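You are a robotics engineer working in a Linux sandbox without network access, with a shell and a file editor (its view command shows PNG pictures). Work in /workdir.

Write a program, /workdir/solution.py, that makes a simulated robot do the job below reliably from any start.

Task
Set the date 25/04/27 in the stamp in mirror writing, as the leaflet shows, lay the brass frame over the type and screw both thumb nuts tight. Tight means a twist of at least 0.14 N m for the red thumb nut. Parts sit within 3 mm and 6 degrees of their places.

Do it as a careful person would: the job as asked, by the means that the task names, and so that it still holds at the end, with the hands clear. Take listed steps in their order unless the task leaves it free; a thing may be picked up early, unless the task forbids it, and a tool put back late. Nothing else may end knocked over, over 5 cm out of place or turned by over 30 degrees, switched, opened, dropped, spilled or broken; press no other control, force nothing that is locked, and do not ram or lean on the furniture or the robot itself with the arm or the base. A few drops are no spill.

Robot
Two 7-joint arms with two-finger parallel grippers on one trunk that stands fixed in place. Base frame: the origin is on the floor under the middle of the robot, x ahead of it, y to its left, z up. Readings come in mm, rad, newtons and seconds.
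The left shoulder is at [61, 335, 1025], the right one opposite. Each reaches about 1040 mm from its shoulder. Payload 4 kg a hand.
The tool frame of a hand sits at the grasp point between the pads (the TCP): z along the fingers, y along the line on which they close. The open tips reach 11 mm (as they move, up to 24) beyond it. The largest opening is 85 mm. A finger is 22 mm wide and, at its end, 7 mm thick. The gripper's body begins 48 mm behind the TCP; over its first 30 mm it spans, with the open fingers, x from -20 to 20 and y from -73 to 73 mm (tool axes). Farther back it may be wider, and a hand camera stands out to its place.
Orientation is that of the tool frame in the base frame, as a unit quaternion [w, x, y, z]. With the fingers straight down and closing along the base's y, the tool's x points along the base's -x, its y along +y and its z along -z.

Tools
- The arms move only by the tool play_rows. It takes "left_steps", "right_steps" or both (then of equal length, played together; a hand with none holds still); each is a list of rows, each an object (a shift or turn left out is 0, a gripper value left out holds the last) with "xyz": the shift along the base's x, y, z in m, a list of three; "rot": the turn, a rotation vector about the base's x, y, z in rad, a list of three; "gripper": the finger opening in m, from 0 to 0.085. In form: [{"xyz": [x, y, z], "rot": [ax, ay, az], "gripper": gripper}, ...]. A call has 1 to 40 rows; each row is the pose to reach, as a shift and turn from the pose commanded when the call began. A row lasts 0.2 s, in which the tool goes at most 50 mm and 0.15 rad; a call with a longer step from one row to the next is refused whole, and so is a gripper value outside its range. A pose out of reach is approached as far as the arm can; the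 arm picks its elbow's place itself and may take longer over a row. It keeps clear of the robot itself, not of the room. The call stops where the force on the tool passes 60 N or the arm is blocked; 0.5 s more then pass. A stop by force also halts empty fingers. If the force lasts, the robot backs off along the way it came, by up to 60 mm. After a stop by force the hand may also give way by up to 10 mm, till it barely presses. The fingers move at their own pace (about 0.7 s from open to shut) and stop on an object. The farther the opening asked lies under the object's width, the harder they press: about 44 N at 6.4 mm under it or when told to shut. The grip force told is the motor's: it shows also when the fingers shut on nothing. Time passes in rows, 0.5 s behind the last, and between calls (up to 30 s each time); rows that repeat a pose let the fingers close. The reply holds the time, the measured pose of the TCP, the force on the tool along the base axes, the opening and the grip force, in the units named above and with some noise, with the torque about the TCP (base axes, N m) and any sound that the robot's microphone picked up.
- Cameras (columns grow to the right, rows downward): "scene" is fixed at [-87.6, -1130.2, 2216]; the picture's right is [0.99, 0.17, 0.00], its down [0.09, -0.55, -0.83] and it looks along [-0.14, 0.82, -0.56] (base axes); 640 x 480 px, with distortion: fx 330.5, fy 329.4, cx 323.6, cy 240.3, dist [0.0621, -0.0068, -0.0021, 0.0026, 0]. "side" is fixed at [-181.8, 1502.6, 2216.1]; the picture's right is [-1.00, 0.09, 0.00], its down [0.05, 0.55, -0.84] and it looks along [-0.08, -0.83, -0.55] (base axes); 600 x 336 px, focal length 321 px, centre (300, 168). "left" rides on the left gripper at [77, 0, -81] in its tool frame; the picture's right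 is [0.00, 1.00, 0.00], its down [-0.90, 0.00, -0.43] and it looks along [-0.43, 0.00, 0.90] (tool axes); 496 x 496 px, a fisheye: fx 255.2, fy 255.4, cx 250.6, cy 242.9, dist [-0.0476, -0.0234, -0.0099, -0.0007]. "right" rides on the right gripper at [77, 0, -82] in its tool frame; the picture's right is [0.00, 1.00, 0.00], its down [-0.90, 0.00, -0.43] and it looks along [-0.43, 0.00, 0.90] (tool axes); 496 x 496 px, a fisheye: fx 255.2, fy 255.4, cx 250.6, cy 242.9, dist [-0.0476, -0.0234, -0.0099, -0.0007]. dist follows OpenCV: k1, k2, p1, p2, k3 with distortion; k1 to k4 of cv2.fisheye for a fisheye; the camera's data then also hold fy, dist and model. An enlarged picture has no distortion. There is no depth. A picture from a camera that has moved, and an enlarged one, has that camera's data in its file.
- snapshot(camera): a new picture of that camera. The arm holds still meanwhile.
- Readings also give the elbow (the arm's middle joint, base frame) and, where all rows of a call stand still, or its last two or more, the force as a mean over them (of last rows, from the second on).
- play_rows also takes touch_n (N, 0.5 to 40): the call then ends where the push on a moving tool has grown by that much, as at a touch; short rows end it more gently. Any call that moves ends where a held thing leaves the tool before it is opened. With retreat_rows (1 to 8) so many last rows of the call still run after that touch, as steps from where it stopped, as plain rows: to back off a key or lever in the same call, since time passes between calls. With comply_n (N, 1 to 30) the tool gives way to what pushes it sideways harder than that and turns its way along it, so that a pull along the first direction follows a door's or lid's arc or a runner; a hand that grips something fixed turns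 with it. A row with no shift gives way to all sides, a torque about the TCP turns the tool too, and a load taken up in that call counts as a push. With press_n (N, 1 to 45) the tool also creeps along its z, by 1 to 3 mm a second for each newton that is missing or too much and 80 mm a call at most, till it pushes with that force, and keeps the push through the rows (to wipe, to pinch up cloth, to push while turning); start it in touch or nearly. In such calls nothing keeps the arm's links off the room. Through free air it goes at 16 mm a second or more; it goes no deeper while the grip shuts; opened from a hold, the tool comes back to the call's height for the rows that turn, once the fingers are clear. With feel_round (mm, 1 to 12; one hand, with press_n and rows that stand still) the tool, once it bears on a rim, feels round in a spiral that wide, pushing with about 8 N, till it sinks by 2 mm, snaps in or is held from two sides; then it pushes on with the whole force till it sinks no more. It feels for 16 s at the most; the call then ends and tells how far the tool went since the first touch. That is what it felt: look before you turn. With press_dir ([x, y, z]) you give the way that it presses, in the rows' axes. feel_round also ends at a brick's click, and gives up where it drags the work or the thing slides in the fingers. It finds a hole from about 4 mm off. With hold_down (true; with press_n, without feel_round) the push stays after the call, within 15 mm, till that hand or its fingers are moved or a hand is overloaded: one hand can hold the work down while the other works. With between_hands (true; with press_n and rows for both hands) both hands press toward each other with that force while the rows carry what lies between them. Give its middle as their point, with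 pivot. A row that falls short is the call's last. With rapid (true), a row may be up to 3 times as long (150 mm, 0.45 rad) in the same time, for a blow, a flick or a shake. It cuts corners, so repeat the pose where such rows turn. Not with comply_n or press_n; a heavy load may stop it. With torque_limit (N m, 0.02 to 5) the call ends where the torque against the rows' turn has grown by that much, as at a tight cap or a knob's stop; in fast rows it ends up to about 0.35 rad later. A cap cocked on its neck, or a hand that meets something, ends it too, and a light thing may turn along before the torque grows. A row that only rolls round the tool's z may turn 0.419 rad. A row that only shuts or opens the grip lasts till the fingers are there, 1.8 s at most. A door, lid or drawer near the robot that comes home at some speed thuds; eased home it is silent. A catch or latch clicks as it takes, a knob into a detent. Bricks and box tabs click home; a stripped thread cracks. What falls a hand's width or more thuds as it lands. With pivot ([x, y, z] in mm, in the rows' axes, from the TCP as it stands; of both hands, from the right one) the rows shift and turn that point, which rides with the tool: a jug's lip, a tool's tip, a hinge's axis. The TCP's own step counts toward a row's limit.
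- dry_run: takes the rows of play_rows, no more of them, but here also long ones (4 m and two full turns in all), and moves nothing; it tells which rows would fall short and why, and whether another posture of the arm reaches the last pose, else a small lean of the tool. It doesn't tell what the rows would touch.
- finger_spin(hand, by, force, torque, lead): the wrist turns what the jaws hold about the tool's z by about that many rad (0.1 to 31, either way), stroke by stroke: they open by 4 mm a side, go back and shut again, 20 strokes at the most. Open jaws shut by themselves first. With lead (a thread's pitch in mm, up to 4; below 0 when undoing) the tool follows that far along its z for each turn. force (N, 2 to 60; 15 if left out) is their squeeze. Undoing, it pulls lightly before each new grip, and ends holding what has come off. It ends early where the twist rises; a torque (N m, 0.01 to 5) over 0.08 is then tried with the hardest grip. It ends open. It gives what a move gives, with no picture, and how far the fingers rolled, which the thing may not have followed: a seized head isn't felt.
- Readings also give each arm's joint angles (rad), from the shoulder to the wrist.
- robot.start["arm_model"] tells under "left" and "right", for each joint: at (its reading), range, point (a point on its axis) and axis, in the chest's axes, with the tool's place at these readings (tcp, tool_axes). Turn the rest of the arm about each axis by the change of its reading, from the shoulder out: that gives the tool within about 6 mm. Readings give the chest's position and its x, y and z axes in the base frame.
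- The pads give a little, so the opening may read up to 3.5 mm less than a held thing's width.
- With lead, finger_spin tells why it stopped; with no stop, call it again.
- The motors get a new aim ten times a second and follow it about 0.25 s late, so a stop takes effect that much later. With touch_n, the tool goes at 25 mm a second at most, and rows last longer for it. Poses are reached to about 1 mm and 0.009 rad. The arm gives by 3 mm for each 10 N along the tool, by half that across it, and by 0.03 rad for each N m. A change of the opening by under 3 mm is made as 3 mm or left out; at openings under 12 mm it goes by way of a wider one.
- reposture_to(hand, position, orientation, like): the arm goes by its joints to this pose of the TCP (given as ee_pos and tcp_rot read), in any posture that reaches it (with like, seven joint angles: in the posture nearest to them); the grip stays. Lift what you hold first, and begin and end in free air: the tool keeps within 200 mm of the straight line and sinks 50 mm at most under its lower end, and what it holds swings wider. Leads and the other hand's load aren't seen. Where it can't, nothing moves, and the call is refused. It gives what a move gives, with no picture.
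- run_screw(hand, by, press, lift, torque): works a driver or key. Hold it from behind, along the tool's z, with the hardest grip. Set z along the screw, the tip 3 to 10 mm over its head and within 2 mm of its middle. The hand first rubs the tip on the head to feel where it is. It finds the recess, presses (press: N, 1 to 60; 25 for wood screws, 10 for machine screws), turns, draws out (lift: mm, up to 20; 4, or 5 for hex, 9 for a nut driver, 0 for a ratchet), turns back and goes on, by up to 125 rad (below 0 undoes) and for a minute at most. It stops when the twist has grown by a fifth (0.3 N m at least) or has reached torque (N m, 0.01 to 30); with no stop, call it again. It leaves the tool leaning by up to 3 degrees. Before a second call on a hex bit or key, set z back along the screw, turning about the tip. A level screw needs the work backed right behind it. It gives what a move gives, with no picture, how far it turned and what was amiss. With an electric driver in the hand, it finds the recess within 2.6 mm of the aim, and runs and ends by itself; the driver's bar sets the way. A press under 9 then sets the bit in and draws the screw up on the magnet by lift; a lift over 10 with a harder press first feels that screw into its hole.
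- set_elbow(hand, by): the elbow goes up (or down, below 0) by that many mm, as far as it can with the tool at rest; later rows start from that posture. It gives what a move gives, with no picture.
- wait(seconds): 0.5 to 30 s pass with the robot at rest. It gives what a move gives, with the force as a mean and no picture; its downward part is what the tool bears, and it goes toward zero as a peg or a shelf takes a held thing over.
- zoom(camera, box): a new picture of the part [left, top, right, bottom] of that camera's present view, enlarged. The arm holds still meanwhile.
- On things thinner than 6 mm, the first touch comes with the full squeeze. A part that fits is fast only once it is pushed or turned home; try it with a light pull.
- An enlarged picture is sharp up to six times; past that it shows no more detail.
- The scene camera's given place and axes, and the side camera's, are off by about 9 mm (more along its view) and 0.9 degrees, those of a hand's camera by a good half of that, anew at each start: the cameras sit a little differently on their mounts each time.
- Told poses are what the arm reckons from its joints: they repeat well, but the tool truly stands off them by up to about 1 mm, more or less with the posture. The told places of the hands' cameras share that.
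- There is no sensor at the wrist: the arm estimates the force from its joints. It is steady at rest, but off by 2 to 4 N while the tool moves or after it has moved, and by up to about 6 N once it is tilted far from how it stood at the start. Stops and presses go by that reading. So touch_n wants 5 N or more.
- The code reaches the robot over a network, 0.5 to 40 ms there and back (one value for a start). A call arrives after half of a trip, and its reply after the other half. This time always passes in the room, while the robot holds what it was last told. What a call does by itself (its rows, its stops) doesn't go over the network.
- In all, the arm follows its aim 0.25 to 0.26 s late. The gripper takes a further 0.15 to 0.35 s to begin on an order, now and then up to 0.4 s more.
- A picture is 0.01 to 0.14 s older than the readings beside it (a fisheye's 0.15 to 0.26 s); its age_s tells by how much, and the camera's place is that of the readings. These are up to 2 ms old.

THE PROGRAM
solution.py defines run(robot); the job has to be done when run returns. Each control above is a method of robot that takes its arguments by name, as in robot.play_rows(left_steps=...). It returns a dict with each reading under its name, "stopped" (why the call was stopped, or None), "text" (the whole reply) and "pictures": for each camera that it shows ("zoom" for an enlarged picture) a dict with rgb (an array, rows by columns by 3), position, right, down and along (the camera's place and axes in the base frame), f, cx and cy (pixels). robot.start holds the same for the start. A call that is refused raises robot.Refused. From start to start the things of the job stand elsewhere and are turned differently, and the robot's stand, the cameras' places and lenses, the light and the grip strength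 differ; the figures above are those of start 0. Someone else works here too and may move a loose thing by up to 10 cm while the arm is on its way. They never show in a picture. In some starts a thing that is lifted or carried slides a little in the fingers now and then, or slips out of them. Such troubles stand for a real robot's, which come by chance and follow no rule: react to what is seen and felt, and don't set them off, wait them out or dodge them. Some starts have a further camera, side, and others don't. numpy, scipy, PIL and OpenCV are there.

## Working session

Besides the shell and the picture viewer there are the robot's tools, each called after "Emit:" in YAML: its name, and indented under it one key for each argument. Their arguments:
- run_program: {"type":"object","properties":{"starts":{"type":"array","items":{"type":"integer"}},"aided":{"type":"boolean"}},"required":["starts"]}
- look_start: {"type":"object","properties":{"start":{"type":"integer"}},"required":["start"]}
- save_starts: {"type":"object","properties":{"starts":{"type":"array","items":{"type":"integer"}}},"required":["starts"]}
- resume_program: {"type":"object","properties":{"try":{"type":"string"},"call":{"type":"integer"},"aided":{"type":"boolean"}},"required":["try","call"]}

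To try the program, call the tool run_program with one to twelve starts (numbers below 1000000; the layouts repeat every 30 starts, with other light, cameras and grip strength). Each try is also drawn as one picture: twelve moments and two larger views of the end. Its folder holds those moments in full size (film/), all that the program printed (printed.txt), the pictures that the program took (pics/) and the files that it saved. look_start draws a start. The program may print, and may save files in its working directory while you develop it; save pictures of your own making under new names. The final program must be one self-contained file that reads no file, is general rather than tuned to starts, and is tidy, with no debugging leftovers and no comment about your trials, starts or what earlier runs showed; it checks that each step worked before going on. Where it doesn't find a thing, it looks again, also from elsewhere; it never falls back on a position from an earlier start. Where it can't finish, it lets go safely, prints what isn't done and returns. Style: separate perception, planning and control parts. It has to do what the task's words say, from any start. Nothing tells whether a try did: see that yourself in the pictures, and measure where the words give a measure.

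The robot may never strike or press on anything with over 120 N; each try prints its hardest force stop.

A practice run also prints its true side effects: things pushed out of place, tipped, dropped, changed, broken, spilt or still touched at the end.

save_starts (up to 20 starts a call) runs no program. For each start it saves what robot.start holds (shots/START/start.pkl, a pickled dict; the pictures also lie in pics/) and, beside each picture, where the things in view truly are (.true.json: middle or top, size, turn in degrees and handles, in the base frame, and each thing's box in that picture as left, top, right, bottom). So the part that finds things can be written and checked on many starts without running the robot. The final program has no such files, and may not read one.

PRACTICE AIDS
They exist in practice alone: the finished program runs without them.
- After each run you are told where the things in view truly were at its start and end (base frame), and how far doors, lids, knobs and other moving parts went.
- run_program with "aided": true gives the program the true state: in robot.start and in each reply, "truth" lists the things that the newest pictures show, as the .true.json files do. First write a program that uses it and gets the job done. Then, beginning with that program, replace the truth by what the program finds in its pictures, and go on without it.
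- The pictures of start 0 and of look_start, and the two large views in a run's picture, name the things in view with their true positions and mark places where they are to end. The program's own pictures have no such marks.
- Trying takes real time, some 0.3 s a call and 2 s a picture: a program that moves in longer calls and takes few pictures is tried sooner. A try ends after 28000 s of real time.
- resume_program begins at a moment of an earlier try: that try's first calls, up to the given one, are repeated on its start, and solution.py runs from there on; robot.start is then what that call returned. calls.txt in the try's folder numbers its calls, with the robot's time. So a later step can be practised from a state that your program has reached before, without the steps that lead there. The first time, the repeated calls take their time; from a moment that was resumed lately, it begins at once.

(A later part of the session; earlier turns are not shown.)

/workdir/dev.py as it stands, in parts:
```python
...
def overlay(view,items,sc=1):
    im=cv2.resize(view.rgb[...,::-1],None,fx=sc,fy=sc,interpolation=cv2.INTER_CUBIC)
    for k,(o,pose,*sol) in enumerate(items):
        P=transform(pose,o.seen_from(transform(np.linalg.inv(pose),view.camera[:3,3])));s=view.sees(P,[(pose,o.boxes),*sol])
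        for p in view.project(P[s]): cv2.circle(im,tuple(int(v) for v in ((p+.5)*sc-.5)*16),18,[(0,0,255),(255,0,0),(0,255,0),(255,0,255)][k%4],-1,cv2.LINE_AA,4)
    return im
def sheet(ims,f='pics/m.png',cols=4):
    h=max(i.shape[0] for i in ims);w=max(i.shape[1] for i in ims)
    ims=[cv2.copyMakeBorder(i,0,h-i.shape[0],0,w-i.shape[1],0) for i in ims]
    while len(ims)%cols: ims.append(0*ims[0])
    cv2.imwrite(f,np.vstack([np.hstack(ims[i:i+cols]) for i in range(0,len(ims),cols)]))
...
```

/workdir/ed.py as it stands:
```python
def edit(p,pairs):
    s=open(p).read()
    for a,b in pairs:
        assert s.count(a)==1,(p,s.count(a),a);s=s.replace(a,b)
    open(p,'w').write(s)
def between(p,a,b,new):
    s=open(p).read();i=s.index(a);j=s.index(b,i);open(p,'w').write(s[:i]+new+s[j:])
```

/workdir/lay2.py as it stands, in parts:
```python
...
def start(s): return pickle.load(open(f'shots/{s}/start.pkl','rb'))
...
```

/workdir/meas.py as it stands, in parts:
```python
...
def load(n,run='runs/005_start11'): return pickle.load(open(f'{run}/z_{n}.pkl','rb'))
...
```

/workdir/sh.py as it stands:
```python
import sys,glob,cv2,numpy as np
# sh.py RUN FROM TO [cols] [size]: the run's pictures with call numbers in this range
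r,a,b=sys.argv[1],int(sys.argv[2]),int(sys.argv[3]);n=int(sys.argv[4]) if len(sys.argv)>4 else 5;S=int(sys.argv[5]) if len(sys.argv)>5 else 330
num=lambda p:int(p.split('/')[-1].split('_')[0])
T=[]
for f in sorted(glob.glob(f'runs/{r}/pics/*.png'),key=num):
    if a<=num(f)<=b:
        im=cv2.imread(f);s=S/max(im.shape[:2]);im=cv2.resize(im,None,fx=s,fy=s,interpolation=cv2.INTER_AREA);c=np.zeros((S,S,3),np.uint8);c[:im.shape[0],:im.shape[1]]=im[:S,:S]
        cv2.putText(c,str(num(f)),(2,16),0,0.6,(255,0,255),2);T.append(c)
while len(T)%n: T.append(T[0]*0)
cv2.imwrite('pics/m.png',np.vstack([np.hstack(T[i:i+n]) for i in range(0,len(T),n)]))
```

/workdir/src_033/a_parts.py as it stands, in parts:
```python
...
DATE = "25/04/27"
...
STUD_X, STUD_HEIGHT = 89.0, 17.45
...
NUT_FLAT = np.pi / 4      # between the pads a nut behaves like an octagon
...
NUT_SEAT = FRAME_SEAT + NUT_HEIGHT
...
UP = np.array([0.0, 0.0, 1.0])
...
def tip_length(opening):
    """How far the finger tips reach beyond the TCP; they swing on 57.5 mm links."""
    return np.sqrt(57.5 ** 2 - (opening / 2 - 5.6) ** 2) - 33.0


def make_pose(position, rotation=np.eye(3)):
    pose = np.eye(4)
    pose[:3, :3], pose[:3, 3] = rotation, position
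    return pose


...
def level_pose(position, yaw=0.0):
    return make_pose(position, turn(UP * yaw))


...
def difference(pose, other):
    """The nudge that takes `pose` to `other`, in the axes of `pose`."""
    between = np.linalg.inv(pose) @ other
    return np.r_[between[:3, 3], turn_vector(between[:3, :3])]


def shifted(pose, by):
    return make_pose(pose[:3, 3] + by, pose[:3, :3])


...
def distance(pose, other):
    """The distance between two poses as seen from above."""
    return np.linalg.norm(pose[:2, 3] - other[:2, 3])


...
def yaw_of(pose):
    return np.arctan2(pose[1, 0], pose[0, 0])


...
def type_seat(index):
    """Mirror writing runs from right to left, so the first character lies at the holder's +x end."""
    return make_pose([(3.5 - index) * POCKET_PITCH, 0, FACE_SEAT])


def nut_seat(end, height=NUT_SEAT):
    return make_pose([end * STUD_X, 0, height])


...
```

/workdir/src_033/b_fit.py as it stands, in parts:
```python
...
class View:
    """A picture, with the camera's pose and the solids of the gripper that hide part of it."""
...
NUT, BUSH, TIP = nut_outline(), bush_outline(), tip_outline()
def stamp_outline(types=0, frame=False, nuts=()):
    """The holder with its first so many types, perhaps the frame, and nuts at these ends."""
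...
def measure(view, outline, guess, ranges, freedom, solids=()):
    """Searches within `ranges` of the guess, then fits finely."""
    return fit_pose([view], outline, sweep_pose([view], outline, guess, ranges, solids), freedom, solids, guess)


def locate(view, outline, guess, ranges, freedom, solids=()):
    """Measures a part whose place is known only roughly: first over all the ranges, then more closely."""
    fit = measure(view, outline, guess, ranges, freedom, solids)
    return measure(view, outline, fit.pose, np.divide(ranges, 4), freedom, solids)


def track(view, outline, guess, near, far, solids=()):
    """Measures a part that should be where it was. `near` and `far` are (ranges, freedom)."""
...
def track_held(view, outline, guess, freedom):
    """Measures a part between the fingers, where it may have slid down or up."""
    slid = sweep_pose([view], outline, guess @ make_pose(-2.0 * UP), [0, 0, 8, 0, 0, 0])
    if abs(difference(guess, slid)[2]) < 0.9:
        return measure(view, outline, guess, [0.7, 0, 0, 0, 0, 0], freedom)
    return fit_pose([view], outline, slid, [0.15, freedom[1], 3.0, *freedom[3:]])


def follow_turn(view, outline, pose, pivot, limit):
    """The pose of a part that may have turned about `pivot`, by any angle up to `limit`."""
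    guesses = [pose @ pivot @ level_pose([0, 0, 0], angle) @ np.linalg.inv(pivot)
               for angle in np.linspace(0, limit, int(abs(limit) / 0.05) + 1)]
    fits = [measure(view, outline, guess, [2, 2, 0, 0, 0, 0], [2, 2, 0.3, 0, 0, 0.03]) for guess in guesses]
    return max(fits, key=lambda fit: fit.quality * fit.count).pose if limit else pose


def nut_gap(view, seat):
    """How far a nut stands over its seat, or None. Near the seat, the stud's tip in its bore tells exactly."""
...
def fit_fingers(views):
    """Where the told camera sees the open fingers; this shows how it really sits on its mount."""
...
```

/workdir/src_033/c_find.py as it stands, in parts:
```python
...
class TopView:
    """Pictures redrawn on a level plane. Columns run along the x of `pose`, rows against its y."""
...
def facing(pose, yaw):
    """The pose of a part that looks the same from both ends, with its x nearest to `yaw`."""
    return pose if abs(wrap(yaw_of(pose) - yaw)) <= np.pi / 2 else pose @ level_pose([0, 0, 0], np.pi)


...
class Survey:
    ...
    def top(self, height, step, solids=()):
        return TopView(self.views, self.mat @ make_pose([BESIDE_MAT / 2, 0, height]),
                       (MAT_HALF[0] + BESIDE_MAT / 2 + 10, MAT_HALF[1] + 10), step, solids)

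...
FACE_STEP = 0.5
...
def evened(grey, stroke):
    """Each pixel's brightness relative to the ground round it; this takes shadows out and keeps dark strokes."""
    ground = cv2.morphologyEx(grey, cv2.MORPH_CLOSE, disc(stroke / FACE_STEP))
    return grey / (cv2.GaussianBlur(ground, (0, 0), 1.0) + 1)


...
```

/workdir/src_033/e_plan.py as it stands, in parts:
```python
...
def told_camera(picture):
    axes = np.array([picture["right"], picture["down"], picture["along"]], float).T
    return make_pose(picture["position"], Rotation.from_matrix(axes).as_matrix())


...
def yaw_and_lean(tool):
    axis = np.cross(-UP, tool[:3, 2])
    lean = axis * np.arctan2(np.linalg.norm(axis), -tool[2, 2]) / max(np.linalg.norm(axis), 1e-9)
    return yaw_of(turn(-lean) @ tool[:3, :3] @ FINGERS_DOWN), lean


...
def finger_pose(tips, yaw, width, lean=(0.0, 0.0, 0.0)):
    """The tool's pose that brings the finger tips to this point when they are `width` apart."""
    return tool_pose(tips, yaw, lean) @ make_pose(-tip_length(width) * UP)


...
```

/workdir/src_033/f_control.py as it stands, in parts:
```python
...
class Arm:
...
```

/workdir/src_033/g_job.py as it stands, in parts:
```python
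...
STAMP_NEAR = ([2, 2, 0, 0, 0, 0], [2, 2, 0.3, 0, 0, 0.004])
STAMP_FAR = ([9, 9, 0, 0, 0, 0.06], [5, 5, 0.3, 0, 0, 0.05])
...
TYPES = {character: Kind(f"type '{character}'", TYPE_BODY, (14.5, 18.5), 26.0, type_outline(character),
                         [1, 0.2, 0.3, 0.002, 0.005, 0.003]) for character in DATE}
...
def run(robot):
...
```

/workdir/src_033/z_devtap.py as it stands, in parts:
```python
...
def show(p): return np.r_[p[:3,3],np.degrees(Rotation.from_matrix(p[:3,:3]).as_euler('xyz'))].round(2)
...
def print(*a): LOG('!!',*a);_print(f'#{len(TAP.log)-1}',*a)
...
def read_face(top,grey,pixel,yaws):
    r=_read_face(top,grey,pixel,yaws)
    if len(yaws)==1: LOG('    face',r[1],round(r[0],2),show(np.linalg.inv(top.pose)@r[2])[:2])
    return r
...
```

View /workdir/pics/m.png

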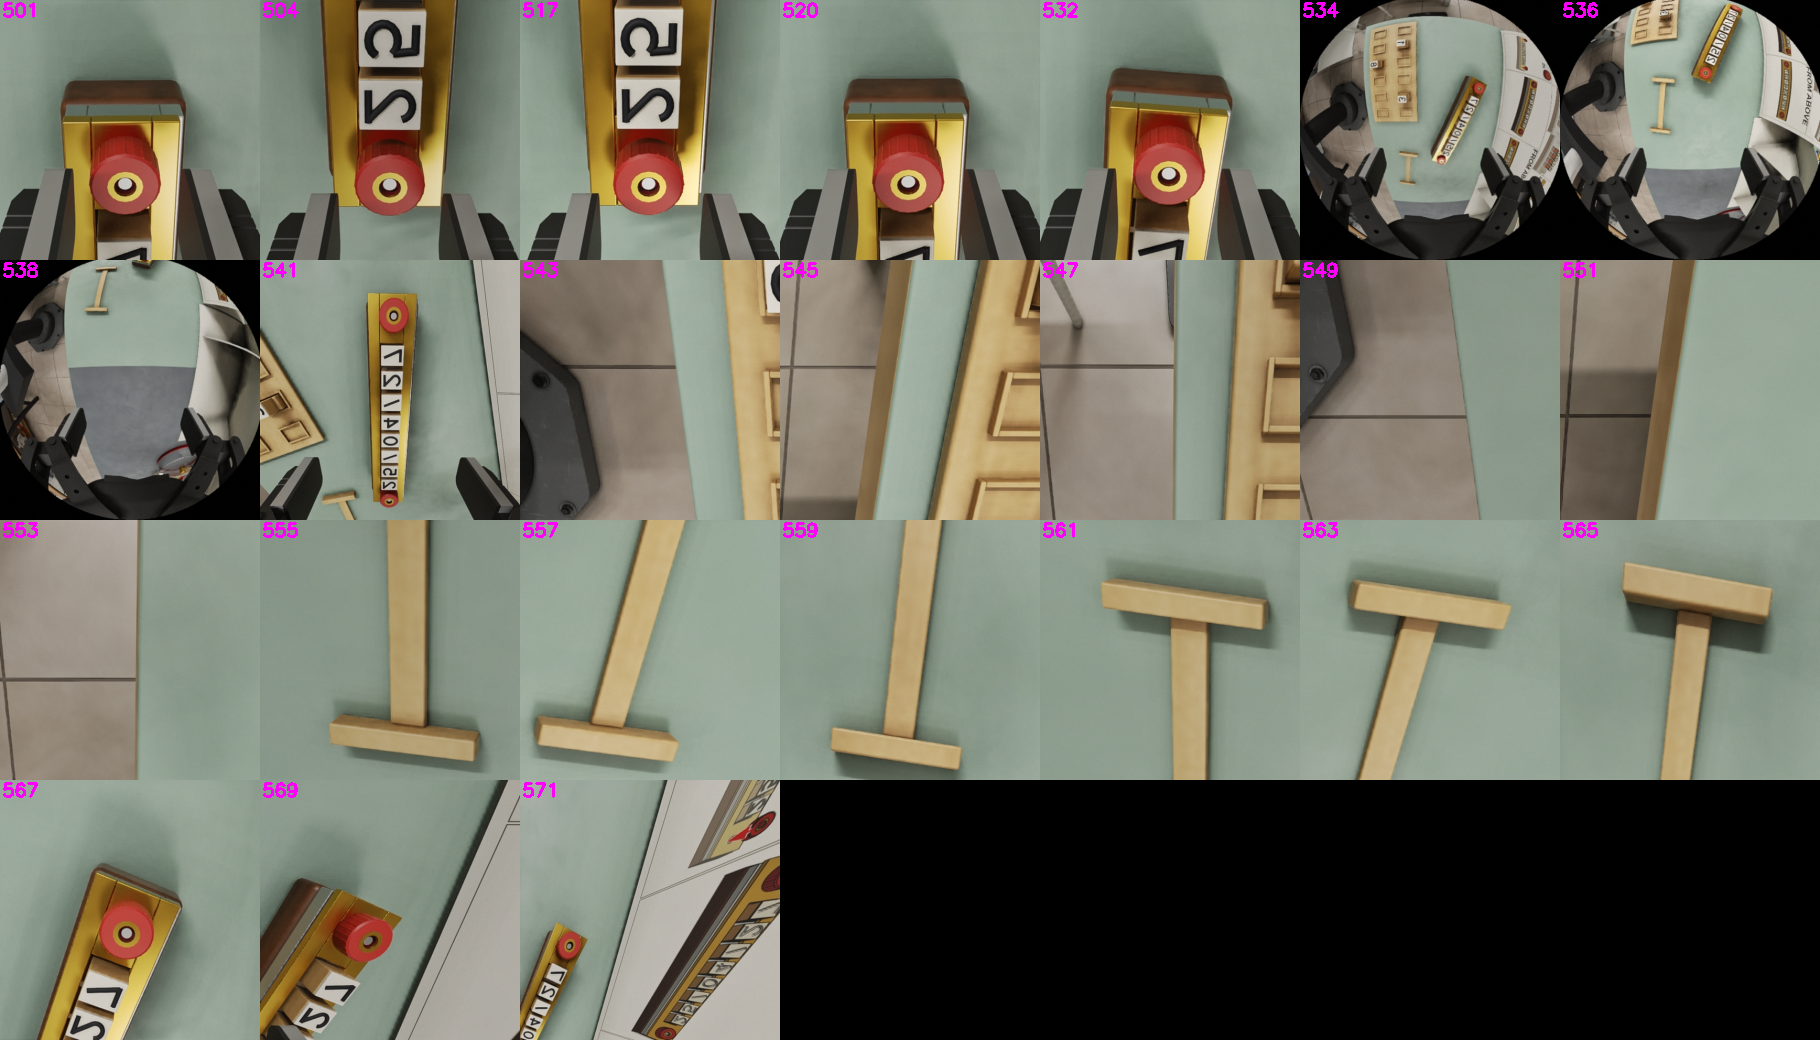

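Emit:
save_starts:
  starts: [100,101,102,103,104,105,106,107,108,109,110,111,112,113,114,115,116,117,118,119]

```text
shots/100: start.pkl, pics/000_scene.true.json, pics/000_right.true.json, pics/000_left.true.json, pics/000_side.true.json
shots/101: start.pkl, pics/000_scene.true.json, pics/000_right.true.json, pics/000_left.true.json, pics/000_side.true.json
shots/102: start.pkl, pics/000_scene.true.json, pics/000_right.true.json, pics/000_left.true.json, pics/000_side.true.json
shots/103: start.pkl, pics/000_scene.true.json, pics/000_right.true.json, pics/000_left.true.json, pics/000_side.true.json
shots/104: start.pkl, pics/000_scene.true.json, pics/000_right.true.json, pics/000_left.true.json, pics/000_side.true.json
shots/105: start.pkl, pics/000_scene.true.json, pics/000_right.true.json, pics/000_left.true.json, pics/000_side.true.json
shots/106: start.pkl, pics/000_scene.true.json, pics/000_right.true.json, pics/000_left.true.json, pics/000_side.true.json
shots/107: start.pkl, pics/000_scene.true.json, pics/000_right.true.json, pics/000_left.true.json, pics/000_side.true.json
shots/108: start.pkl, pics/000_scene.true.json, pics/000_right.true.json, pics/000_left.true.json, pics/000_side.true.json
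shots/109: start.pkl, pics/000_scene.true.json, pics/000_right.true.json, pics/000_left.true.json, pics/000_side.true.json
shots/110: start.pkl, pics/000_scene.true.json, pics/000_right.true.json, pics/000_left.true.json, pics/000_side.true.json
shots/111: start.pkl, pics/000_scene.true.json, pics/000_right.true.json, pics/000_left.true.json, pics/000_side.true.json
shots/112: start.pkl, pics/000_scene.true.json, pics/000_right.true.json, pics/000_left.true.json, pics/000_side.true.json
shots/113: start.pkl, pics/000_scene.true.json, pics/000_right.true.json, pics/000_left.true.json, pics/000_side.true.json
shots/114: start.pkl, pics/000_scene.true.json, pics/000_right.true.json, pics/000_left.true.json, pics/000_side.true.json
shots/115: start.pkl, pics/000_scene.true.json, pics/000_right.true.json, pics/000_left.true.json, pics/000_side.true.json
shots/116: start.pkl, pics/000_scene.true.json, pics/000_right.true.json, pics/000_left.true.json, pics/000_side.true.json
shots/117: start.pkl, pics/000_scene.true.json, pics/000_right.true.json, pics/000_left.true.json, pics/000_side.true.json
shots/118: start.pkl, pics/000_scene.true.json, pics/000_right.true.json, pics/000_left.true.json, pics/000_side.true.json
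shots/119: start.pkl, pics/000_scene.true.json, pics/000_right.true.json, pics/000_left.true.json, pics/000_side.true.json
```

Emit:
save_starts:
  starts: [120,121,122,123]

```text
shots/120: start.pkl, pics/000_scene.true.json, pics/000_right.true.json, pics/000_left.true.json, pics/000_side.true.json
shots/121: start.pkl, pics/000_scene.true.json, pics/000_right.true.json, pics/000_left.true.json, pics/000_side.true.json
shots/122: start.pkl, pics/000_scene.true.json, pics/000_right.true.json, pics/000_left.true.json, pics/000_side.true.json
shots/123: start.pkl, pics/000_scene.true.json, pics/000_right.true.json, pics/000_left.true.json, pics/000_side.true.json
```

```bash
cd /workdir; cat dev.py; cat > rp.py <<'E'
# offline views from a run without the tap
from dev import *
import json,os
num=lambda p:int(p.split('/')[-1].split('_')[0])
class Run:
    def __init__(s,run):
        s.run=run;s.start=pickle.load(open(f"shots/{run.split('start')[1]}/start.pkl",'rb'))
        s.files={num(f):f for f in sorted(glob.glob(f'runs/{run}/pics/*.png'),key=num) if num(f)}
        s.side=next(f for f in s.files.values() if 'zoom' not in f).split('_')[-1][:-4]
        s.arm=Arm(s,s.side);s.told=s.mount=s.arm.told_mount
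        vs=[s.view(n,85.1) for n in list(s.files)[:2]];f=fit_fingers(vs);s.mount=np.linalg.inv(f.pose)@vs[0].camera;s.q=f.quality
    def tool(s,n):
        return told_camera(json.load(open(s.files[n][:-3]+'json')))@np.linalg.inv(s.told)
    def view(s,n,opening):
        p=json.load(open(s.files[n][:-3]+'json'));p['rgb']=cv2.imread(s.files[n])[...,::-1].copy();t=s.tool(n)
        return View(p,t@s.mount,t,opening)
    def last_holder(s):
        n=[k for k,f in s.files.items() if 'zoom' in f and abs(s.tool(k)[2,3]-838.6)<2][-1];v=s.view(n,85);g=level_pose(v.tool[:3,3]-85*UP,yaw_and_lean(v.tool)[0])
        return locate(v,stamp_outline(8,True,{1,-1}),g,*STAMP_FAR)
    def nut_looks(s):
        H=s.last_holder().pose;z=H[2,3]+NUT_SEAT-6.5+18+tip_length(21);out=[]
        for n,f in s.files.items():
            t=s.tool(n)
            if 'zoom' in f and abs(t[2,3]-z)<1.3 and n>150:
                end=int(np.sign(difference(H,t)[0]));yaw=yaw_and_lean(t)[0];h=facing(level_pose([*t[:2,3],H[2,3]],yaw),yaw_of(H))@make_pose([-end*(STUD_X+4),0,0])
                if distance(h,H)<30: out.append((n,end,yaw,h))
        return out
E
cat > t56.py <<'E'
from rp import *
R=Run('036_start112');ims=[]
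for n,end,yaw,h in R.nut_looks():
    v=R.view(n,27);ol=stamp_outline(8,True,{1,-1});seat=nut_seat(end)@level_pose([0,0,0],yaw-yaw_of(h))
    g=follow_turn(v,ol,h,nut_seat(end),-NUT_FLAT);f=track(v,ol,g,STAMP_NEAR,STAMP_FAR)
    nut=measure(v,NUT,shifted(f.pose@seat,3*UP),[1,1,4,0,0,0],[.5,.5,4,0,0,0])
    print(n,end,difference(h,g).round(2)[[0,1,5]],difference(h,f.pose).round(2)[[0,1,2,5]],round(f.quality,2),f.count,'nut',difference(f.pose@seat,nut.pose).round(1)[:3],round(nut.quality,2),nut_gap(v,f.pose@seat))
    if n in(520,532): ims.append(overlay(v,[(ol,f.pose),(NUT,nut.pose)],1.4))
sheet(ims,cols=2)
E
python3 t56.py
```

```text
import numpy as np,pickle,cv2,glob,sys
np.set_printoptions(suppress=True,linewidth=200,precision=2)
for f in sorted(glob.glob('/workdir/src/[a-h]_*.py')): exec(compile(open(f).read(),f,'exec'))
def told(p): return make_pose(p['position'],np.array([p['right'],p['down'],p['along']]).T)
def zview(n,run,opening=85.2,corr=np.eye(4)):
    d=pickle.load(open(f'{run}/z_{n}.pkl','rb'));tool=make_pose(d['p'],d['R'])
    return View(d['pic'],tool@corr@np.linalg.inv(tool)@told(d['pic']),tool,opening)
def overlay(view,items,sc=1):
    im=cv2.resize(view.rgb[...,::-1],None,fx=sc,fy=sc,interpolation=cv2.INTER_CUBIC)
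    for k,(o,pose,*sol) in enumerate(items):
        P=transform(pose,o.seen_from(transform(np.linalg.inv(pose),view.camera[:3,3])));s=view.sees(P,[(pose,o.boxes),*sol])
        for p in view.project(P[s]): cv2.circle(im,tuple(int(v) for v in ((p+.5)*sc-.5)*16),18,[(0,0,255),(255,0,0),(0,255,0),(255,0,255)][k%4],-1,cv2.LINE_AA,4)
    return im
def sheet(ims,f='pics/m.png',cols=4):
    h=max(i.shape[0] for i in ims);w=max(i.shape[1] for i in ims)
    ims=[cv2.copyMakeBorder(i,0,h-i.shape[0],0,w-i.shape[1],0) for i in ims]
    while len(ims)%cols: ims.append(0*ims[0])
    cv2.imwrite(f,np.vstack([np.hstack(ims[i:i+cols]) for i in range(0,len(ims),cols)]))
def show(p): return np.r_[p[:3,3],np.degrees(Rotation.from_matrix(p[:3,:3]).as_euler('xyz'))]
156 1 [ 1.   -2.09 -0.01] [ 3.3  -2.18 -0.02 -0.01] 0.5 222 nut [ 0.1 -0.7  7.4] 0.15 NoneTraceback (most recent call last):
  File "/workdir/t56.py", line 9, in <module>
    sheet(ims,cols=2)
    ~~~~~^^^^^^^^^^^^
  File "/workdir/dev.py", line 15, in sheet
    h=max(i.shape[0] for i in ims);w=max(i.shape[1] for i in ims)
ValueError: max() iterable argument is empty
```

View /workdir/pics/m.png

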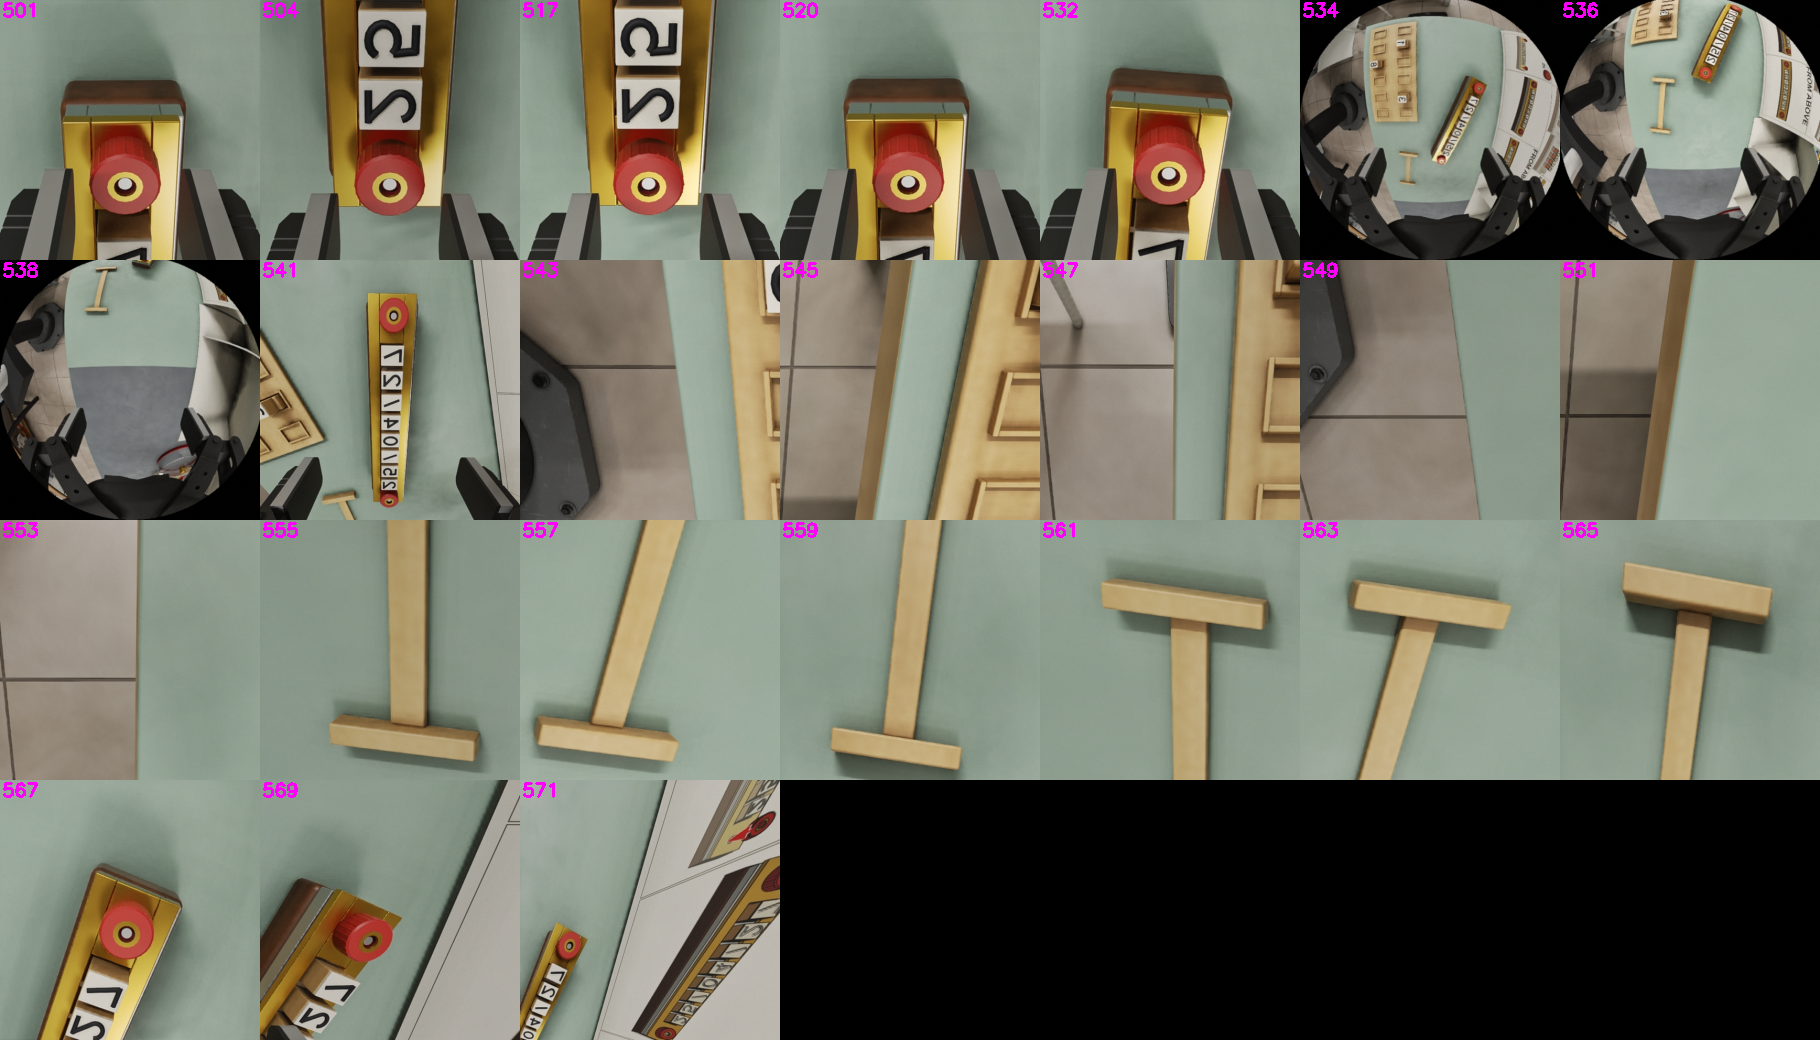

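```bash
cd /workdir; python3 - <<'E'
from rp import *
R=Run('036_start112');print(R.q);f=R.last_holder();print(show(f.pose),f.quality)
for n in list(R.files)[-50:]: print(n,show(R.tool(n))[[0,1,2,5]],end='; ')
E
```

```text
0.95
[ 753.76 -453.37  751.57    0.     -0.   -139.54] 0.25
156 [ 679.94 -484.44  805.86   28.99]; 158 [ 679.96 -484.25  797.05   29.  ]; 163 [ 680.07 -483.94  839.54   28.99]; 165 [ 586.43 -598.13  772.1    29.69]; 169 [ 602.73 -526.89  821.4    29.09]; 175 [ 598.6  -529.61  809.61   28.6 ]; 235 [ 598.85 -528.51  810.22   28.5 ]; 278 [ 598.97 -528.52  810.03   28.  ]; 282 [ 514.61 -577.22  771.61  -30.36]; 286 [ 759.63 -442.55  821.1    27.83]; 291 [ 762.85 -440.01  810.84   28.34]; 347 [ 762.8  -439.7   809.48   28.31]; 392 [ 765.12 -439.28  810.04   28.46]; 395 [ 765.7  -439.88  810.38   28.45]; 408 [ 765.72 -439.35  809.77   28.14]; 411 [ 602.06 -527.73  809.77   28.17]; 423 [ 601.12 -527.41  809.98   27.65]; 426 [ 767.56 -443.23  809.6    26.59]; 439 [ 765.63 -439.4   810.08   28.71]; 442 [ 603.63 -528.42  810.19   28.71]; 455 [ 602.28 -527.67  810.08   28.33]; 458 [ 766.96 -442.05  809.64   27.69]; 470 [ 766.64 -439.96  810.21   27.46]; 473 [ 603.81 -527.29  810.08   27.99]; 486 [ 603.12 -527.79  809.86   28.18]; 489 [ 767.88 -441.23  809.51   27.67]; 501 [ 768.54 -438.83  809.6    27.56]; 504 [ 604.15 -526.47  810.22   28.07]; 517 [ 603.74 -526.69  809.66   27.62]; 520 [ 768.05 -439.29  809.75   27.61]; 532 [ 768.41 -438.66  809.97   27.78]; 534 [ 679.32 -403.37  931.1    44.55]; 536 [ 543.61 -537.02  931.21   44.65]; 538 [ 408.28 -670.63  931.33   44.66]; 541 [ 684.6  -472.4   839.29   23.44]; 543 [ 629.31 -316.33  835.92   44.78]; 545 [ 538.24 -223.97  836.16   44.76]; 547 [ 527.01 -326.56  835.64   44.78]; 549 [ 465.71 -477.49  836.16   44.78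]; 551 [ 374.46 -385.09  836.29   44.75]; 553 [ 363.77 -487.97  835.97   44.78]; 555 [ 491.33 -579.67  835.8    44.76]; 557 [ 399.51 -487.6   835.96   44.76]; 559 [ 388.36 -589.38  836.08   44.8 ]; 561 [ 549.19 -534.59  835.54   44.74]; 563 [ 457.02 -442.86  836.     44.73]; 565 [ 446.03 -545.45  835.88   44.74]; 567 [ 752.3  -465.91  836.68   44.68]; 569 [ 677.93 -376.69  836.11   44.73]; 571 [ 666.45 -479.42  836.02   44.72]; 
```

```bash
cd /workdir; python3 - <<'E'
from ed import *
edit('rp.py',[('''n=[k for k,f in s.files.items() if 'zoom' in f and abs(s.tool(k)[2,3]-838.6)<2][-1];v=s.view(n,85);g=level_pose(v.tool[:3,3]-85*UP,yaw_and_lean(v.tool)[0])
        return locate(v,stamp_outline(8,True,{1,-1}),g,*STAMP_FAR)''','''for n in [k for k,f in s.files.items() if 'zoom' in f and abs(s.tool(k)[2,3]-839)<3][::-1]:
            v=s.view(n,85);g=level_pose(v.tool[:3,3]-85*UP,yaw_and_lean(v.tool)[0])
            f=locate(v,stamp_outline(8,True,{1,-1}),g,*STAMP_FAR)
            if f.good and f.count>200: return f''')])
E
python3 t56.py
```

```text
175 1 [-0.67 -0.   -0.01] [-0.57  0.05 -0.11 -0.01] 1.0 79 nut [0.4 0.6 5.2] 0.99 4.215726188665599
235 1 [ 0.38  1.06 -0.01] [ 0.35  1.1  -0.07 -0.01] 1.0 87 nut [0.2 0.6 2.4] 0.83 2.650944604746609
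278 1 [-0.1   0.43 -0.  ] [-0.46  0.43 -0.08 -0.  ] 0.99 87 nut [0.4 0.5 0.3] 0.84 0.3148277001276476
291 -1 [-0.14 -0.07  0.  ] [-0.25 -0.08  0.47  0.  ] 1.0 39 nut [0.5 0.1 5.3] 0.91 4.301669974714287
347 -1 [-1.44  0.94  0.  ] [-1.44  0.95 -0.05  0.  ] 1.0 45 nut [0.6 0.1 2.9] 0.84 2.705959885446031
392 -1 [-0.2   0.24 -0.  ] [-0.24  0.25  0.17 -0.  ] 1.0 42 nut [0.5 0.2 0.2] 0.77 0.07124237357943386
395 -1 [ 0.17 -0.62 -0.  ] [ 0.15 -0.63  0.12 -0.  ] 1.0 43 nut [0.5 0.2 0.3] 0.76 0.07102643028936129
408 -1 [-0.07  0.25 -0.  ] [-0.04  0.25 -0.15 -0.  ] 1.0 39 nut [0.5 0.1 0.4] 0.74 -0.0028515282257792762
411 1 [ 0.43  1.16 -0.03] [ 0.28  1.03 -0.01 -0.02] 0.99 78 nut [ 0.5  0.8 -0. ] 0.84 0.3246875564672784
423 1 [-0.55  0.89 -0.02] [-0.39  0.77  0.04 -0.02] 0.98 88 nut [ 0.3  0.8 -0.1] 0.84 0.18916290586032503
426 -1 [ 0.01 -4.62 -0.02] [-0.02 -4.58  0.09 -0.02] 0.88 43 nut [ 0.3 -0.9 -0.3] 0.77 -0.03188695198518943
439 -1 [-0.72  0.05  0.  ] [-0.68  0.06 -0.2  -0.  ] 1.0 42 nut [0.5 0.7 0.4] 0.77 -0.15928693693097173
442 1 [ 0.68 -0.58 -0.01] [ 1.16 -0.57 -0.39 -0.01] 1.0 78 nut [ 0.1 -0.2 -0. ] 0.83 0.20641410324772025
455 1 [ 0.14  1.25 -0.01] [ 0.15  1.31 -0.09 -0.02] 1.0 87 nut [ 0.   0.3 -0.1] 0.84 0.06103123350176176
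458 -1 [-0.96 -1.14  0.01] [-1.1  -1.16  0.57  0.01] 1.0 43 nut [ 0.6  0.2 -0.6] 0.8 -0.13862334586945124
470 -1 [-0.86  0.68  0.01] [-0.85  0.71 -0.03  0.01] 1.0 39 nut [0.6 0.3 0.2] 0.79 -0.26015818578166616
473 1 [ 0.69  1.3  -0.03] [ 1.03  1.14  0.06 -0.02] 0.95 87 nut [ 0.1  0.8 -0.2] 0.83 0.06643494525708249
486 1 [ 0.17  0.34 -0.01] [ 0.17  0.35 -0.11 -0.01] 1.0 79 nut [ 0.1  0.6 -0.3] 0.86 -0.07760300675959186
489 -1 [-0.97 -0.92  0.01] [-1.13 -0.91  0.5   0.01] 1.0 44 nut [ 0.6  0.2 -0.7] 0.81 -0.292333164430989
501 -1 [0.17 0.46 0.01] [0.14 0.47 0.11 0.01] 1.0 38 nut [ 0.7  0.3 -0.3] 0.81 -0.41857731591396785
504 1 [ 0.49  1.25 -0.02] [ 0.86  1.09 -0.   -0.02] 0.98 88 nut [ 0.2  0.9 -0.5] 0.84 -0.05737246606934221
517 1 [ 0.07 -0.81 -0.  ] [ 0.07 -0.89 -0.06  0.  ] 0.99 79 nut [ 0.4  0.5 -0.2] 0.87 -0.190599989884209
520 -1 [-0.23 -0.14  0.  ] [-0.35 -0.13  0.45  0.  ] 1.0 39 nut [ 0.6  0.3 -0.7] 0.81 -0.39634158192011526
532 -1 [-2.45 -5.74 -0.06] [-3.2  -5.79 -0.27 -0.06] 1.0 52 nut [0.5 1.1 0.1] 0.84 -0.5029272771013673
```

View /workdir/pics/m.png

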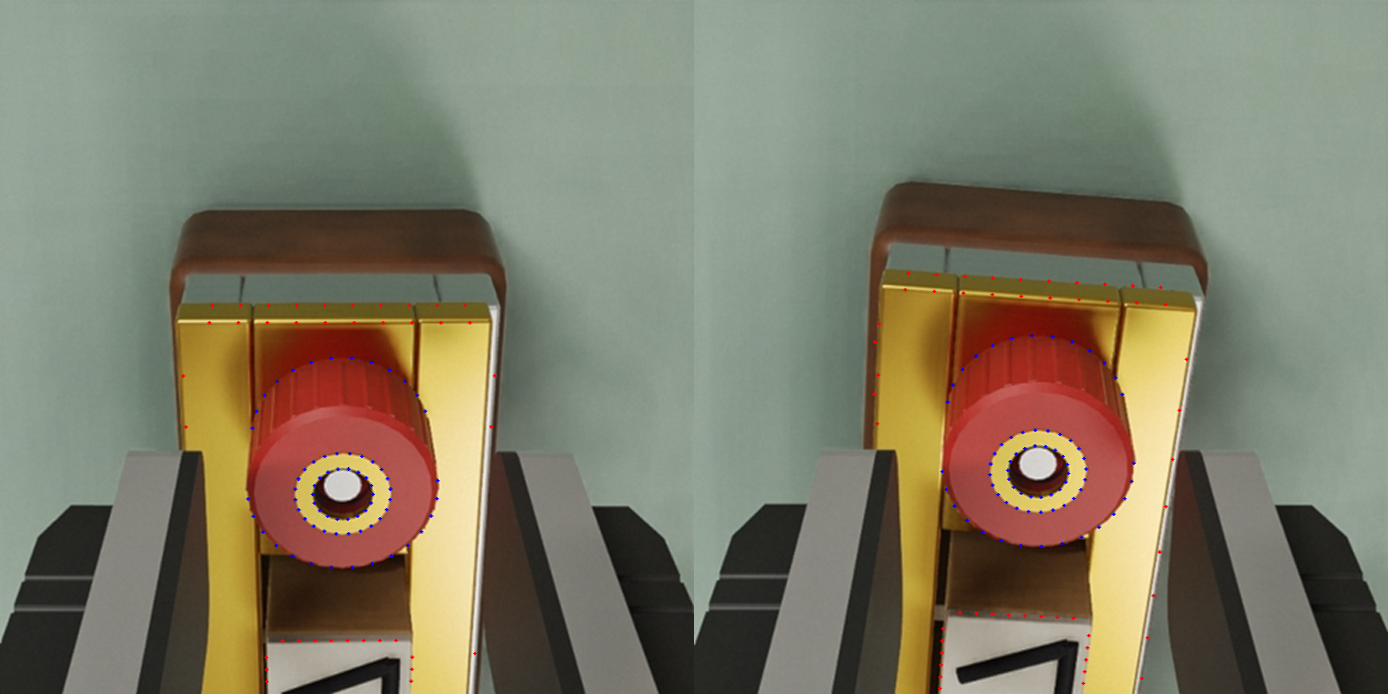

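```bash
cd /workdir; cat > t57.py <<'E'
from rp import *
import collections
rng=np.random.default_rng(0);ol=stamp_outline(8,True,{1,-1})
def look(v,h,end,yaw):
    seat=nut_seat(end)@level_pose([0,0,0],yaw-yaw_of(h))
    g=follow_turn(v,ol,h,nut_seat(end),-NUT_FLAT);f=track(v,ol,g,STAMP_NEAR,STAMP_FAR)
    return f,(nut_gap(v,f.pose@seat) if f.good else 'lost')
if __name__=='__main__':
    R=Run('036_start112');n,end,yaw,h=R.nut_looks()[-1];v=R.view(n,27)
    for dx in(-.5,0,.3,.6,1):
        for dy in (-.5,0,.5):
            f,g=look(v,h@make_pose([dx,dy,0]),end,yaw);print(dx,dy,difference(h@nut_seat(end),f.pose@nut_seat(end)).round(2)[[0,1,2,5]],round(f.quality,2),g)
E
python3 t57.py; python3 sh.py 036_start116 68 100 5 370
```

```text
-0.5 -0.5 [-3.29  0.02  0.09 -0.08] 1.0 -0.5103862838346238
-0.5 0 [-3.02 -0.04  0.39 -0.08] 1.0 -0.508160915632903
-0.5 0.5 [-3.02 -0.04  0.39 -0.08] 1.0 -0.5133042433313229
0 -0.5 [-2.37 -1.61 -0.17 -0.01] 0.85 -0.5003868514357244
0 0 [-3.05 -0.52 -0.27 -0.06] 1.0 -0.5029272771013673
0 0.5 [-3.26  0.02  0.01 -0.08] 1.0 -0.5089157046755197
0.3 -0.5 [-2.32 -1.62 -0.2  -0.01] 0.85 -0.5004235612703276
0.3 0 [-2.31 -1.63 -0.2  -0.01] 0.85 -0.5015495212025378
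0.3 0.5 [-2.31 -1.65 -0.2  -0.01] 0.85 None
0.6 -0.5 [-2.33 -1.61 -0.17 -0.01] 0.85 -0.5046791974258902
0.6 0 [-3.21 -0.25 -0.16 -0.07] 1.0 -0.5098524794008661
0.6 0.5 [-2.32 -1.64 -0.18 -0.01] 0.85 -0.5047380242339621
1 -0.5 [-3.02 -0.49 -0.01 -0.06] 1.0 -0.5040679811241269
1 0 [-3.01 -0.48 -0.03 -0.06] 1.0 -0.510870126931696
1 0.5 [-3.07 -0.45 -0.12 -0.06] 1.0 -0.5109378436679215
```

View /workdir/pics/m.png

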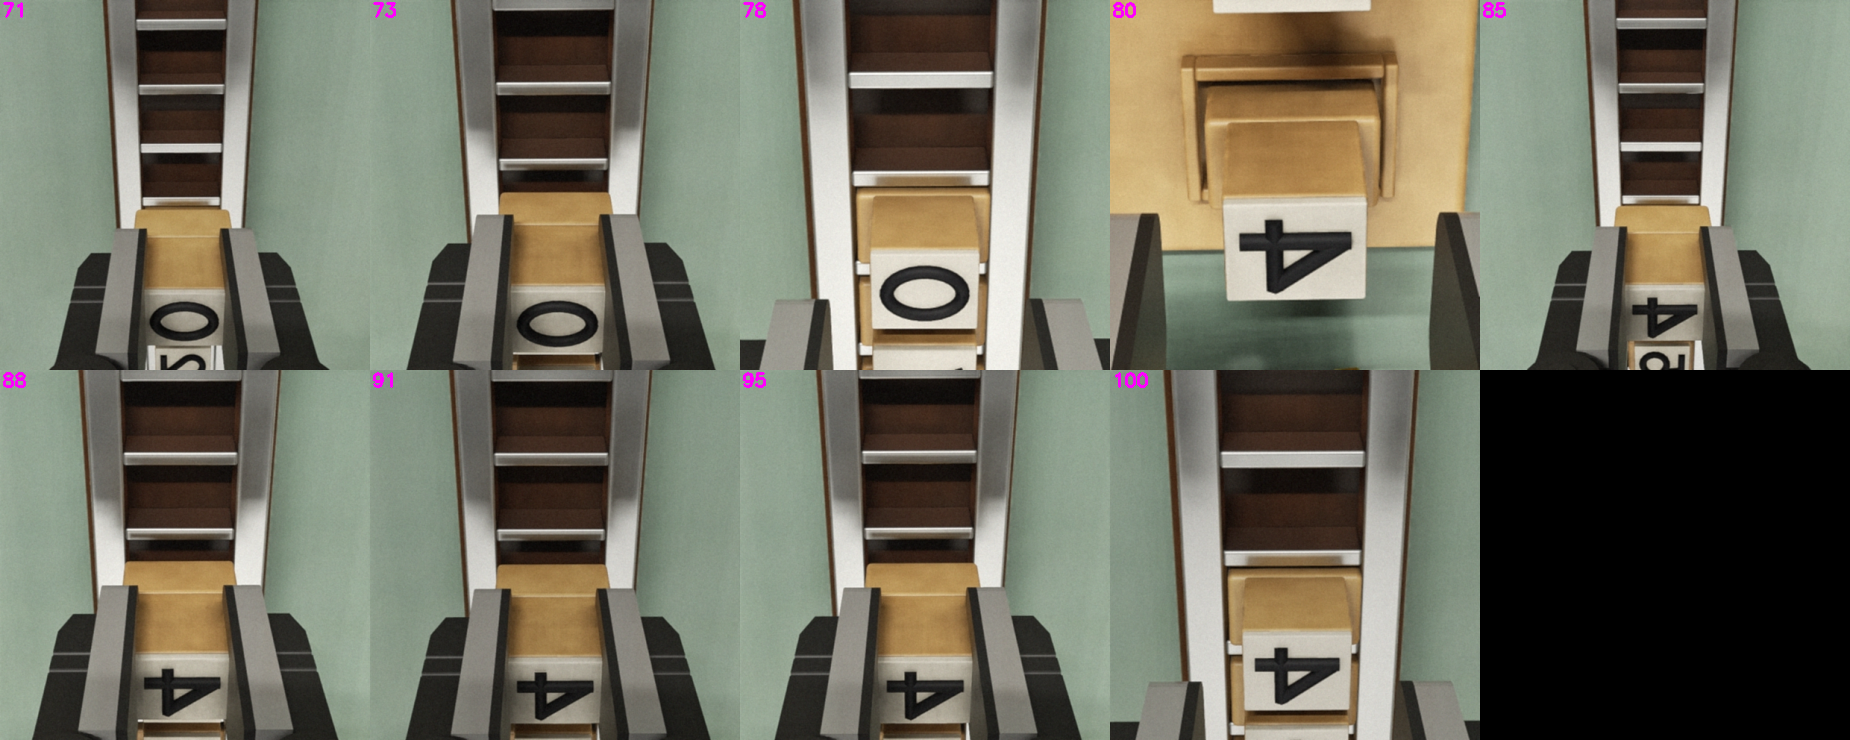

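```bash
cd /workdir; cat > t58.py <<'E'
from rp import *
R=Run('036_start116');N=list(R.files);print(N[:50])
n=N[5];v=R.view(n,85);g=level_pose(v.tool[:3,3]-85*UP,yaw_and_lean(v.tool)[0]);g[2,3]=753.6
ranges,freedom=STAMP_FAR;f=measure(v,stamp_outline(),g,ranges,freedom);f=measure(v,stamp_outline(),f.pose,np.divide(ranges,4),[5,5,3,0,0,.05]);H=f.pose;H0=H;print(show(H),f.quality)
ims=[]
seq=N[8:];k=0
for k in range(5):
    ns=seq[4*k:4*k+(4 if k<4 else 6)];kind=TYPES[DATE[k]]
    held=np.linalg.inv(finger_pose([-2.5,0,-15.5],0,17))
    for n in ns[1:-1]:
        v=R.view(n,16.2);t=track_held(v,kind.outline,v.tool@held,kind.freedom);held=np.linalg.inv(v.tool)@t.pose
        f=track(v,stamp_outline(k),H,STAMP_NEAR,STAMP_FAR,[(t.pose,kind.outline.boxes)]);H=f.pose
        print(n,k,'held',show(held)[:3],round(t.quality,2),'H',difference(H0,H)[[0,1,2,5]],round(f.quality,2),f.count,'rel',difference(H@type_seat(k),t.pose)[:3])
        if n in(88,95): ims.append(overlay(v,[(stamp_outline(k),H,(t.pose,kind.outline.boxes)),(kind.outline,t.pose)],1.25))
    v=R.view(ns[-1],26);pose=H@type_seat(k);top=TopView([v],pose,(12,12),FACE_STEP);s,c,p=read_face(top,evened(top.rgb.mean(axis=2),2.0),top.middle,[0.0])
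    f=track(v,stamp_outline(k+1),H,STAMP_NEAR,STAMP_FAR)
    print(ns[-1],'face',round(s,2),c,difference(pose,p)[:2],'H',difference(H0,f.pose)[[0,1,2,5]],round(f.quality,2),f.count)
ims.append(overlay(v,[(stamp_outline(5),H),(kind.outline,pose)],1.25));sheet(ims,cols=3)
E
python3 t58.py
```

```text
[4, 5, 7, 10, 12, 15, 17, 18, 21, 26, 28, 33, 36, 41, 43, 48, 51, 56, 58, 63, 66, 71, 73, 78, 80, 85, 88, 91, 95, 100, 102, 104, 107, 109, 112, 113, 115, 118, 120, 123, 125, 127, 130, 132, 134, 137, 139, 141, 151, 153]
[720.11 210.42 753.81  -0.     0.   -84.67] 0.992
26 0 held [-2.75  0.02  9.11] 0.91 H [-0.22  0.03  0.11  0.  ] 1.0 79 rel [ 0.19 -0.1  36.41]
28 0 held [-2.64  0.02  8.99] 0.94 H [-0.44  0.37  0.2  -0.  ] 0.89 65 rel [ 0.19 -0.37 16.14]
33 face 0.98 2 [0. 0.] H [-0.65  0.15  0.31 -0.  ] 0.98 49
41 1 held [-2.53 -0.16  9.06] 0.87 H [-0.59  0.21  0.23 -0.  ] 0.99 81 rel [ 0.51  0.03 36.33]
43 1 held [-2.38 -0.17  8.95] 0.89 H [-0.44  0.12  0.24 -0.  ] 0.93 59 rel [-0.68  0.01 16.54]
48 face 0.99 5 [0.5 0.5] H [-0.45  0.15  0.43  0.  ] 0.96 52
56 2 held [-2.09 -0.11  9.04] 0.82 H [-0.51  0.31  0.53 -0.  ] 0.99 85 rel [-0.62 -0.43 37.14]
58 2 held [-2.   -0.14  8.9 ] 0.84 H [-0.61  0.19  0.36 -0.  ] 0.92 60 rel [-0.78 -0.11 16.86]
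63 face 1.0 / [0.5 0.5] H [-0.3   0.39  0.49  0.  ] 0.96 52
71 3 held [-2.58 -0.1   8.89] 0.89 H [-0.45  0.29  0.32 -0.  ] 0.98 81 rel [ 0.53 -0.03 37.4 ]
73 3 held [-2.51 -0.12  8.77] 0.88 H [-0.46  0.31  0.41  0.  ] 0.9 58 rel [-0.    0.22 16.61]
78 face 1.0 0 [-0.5  0. ] H [-0.88 -0.09  0.55  0.  ] 1.0 51
85 4 held [-2.01 -0.1   8.82] 0.88 H [-0.79  0.23  0.25  0.  ] 0.98 81 rel [ 0.17  0.09 36.55]
88 4 held [-1.91 -0.12  8.73] 0.82 H [-0.22  0.71  0.32  0.  ] 0.9 61 rel [-0.36 -0.28 16.7 ]
91 4 held [-1.85 -0.1   8.54] 0.91 H [-0.29  0.64  0.27 -0.  ] 0.95 60 rel [ 0.08  0.17 16.94]
95 4 held [-1.72 -0.1   8.42] 0.93 H [-0.51  0.38  0.18  0.  ] 0.92 60 rel [ 0.1   0.33 17.09]
100 face 1.0 4 [2.  0.5] H [0.68 0.67 0.43 0.  ] 0.94 52
```

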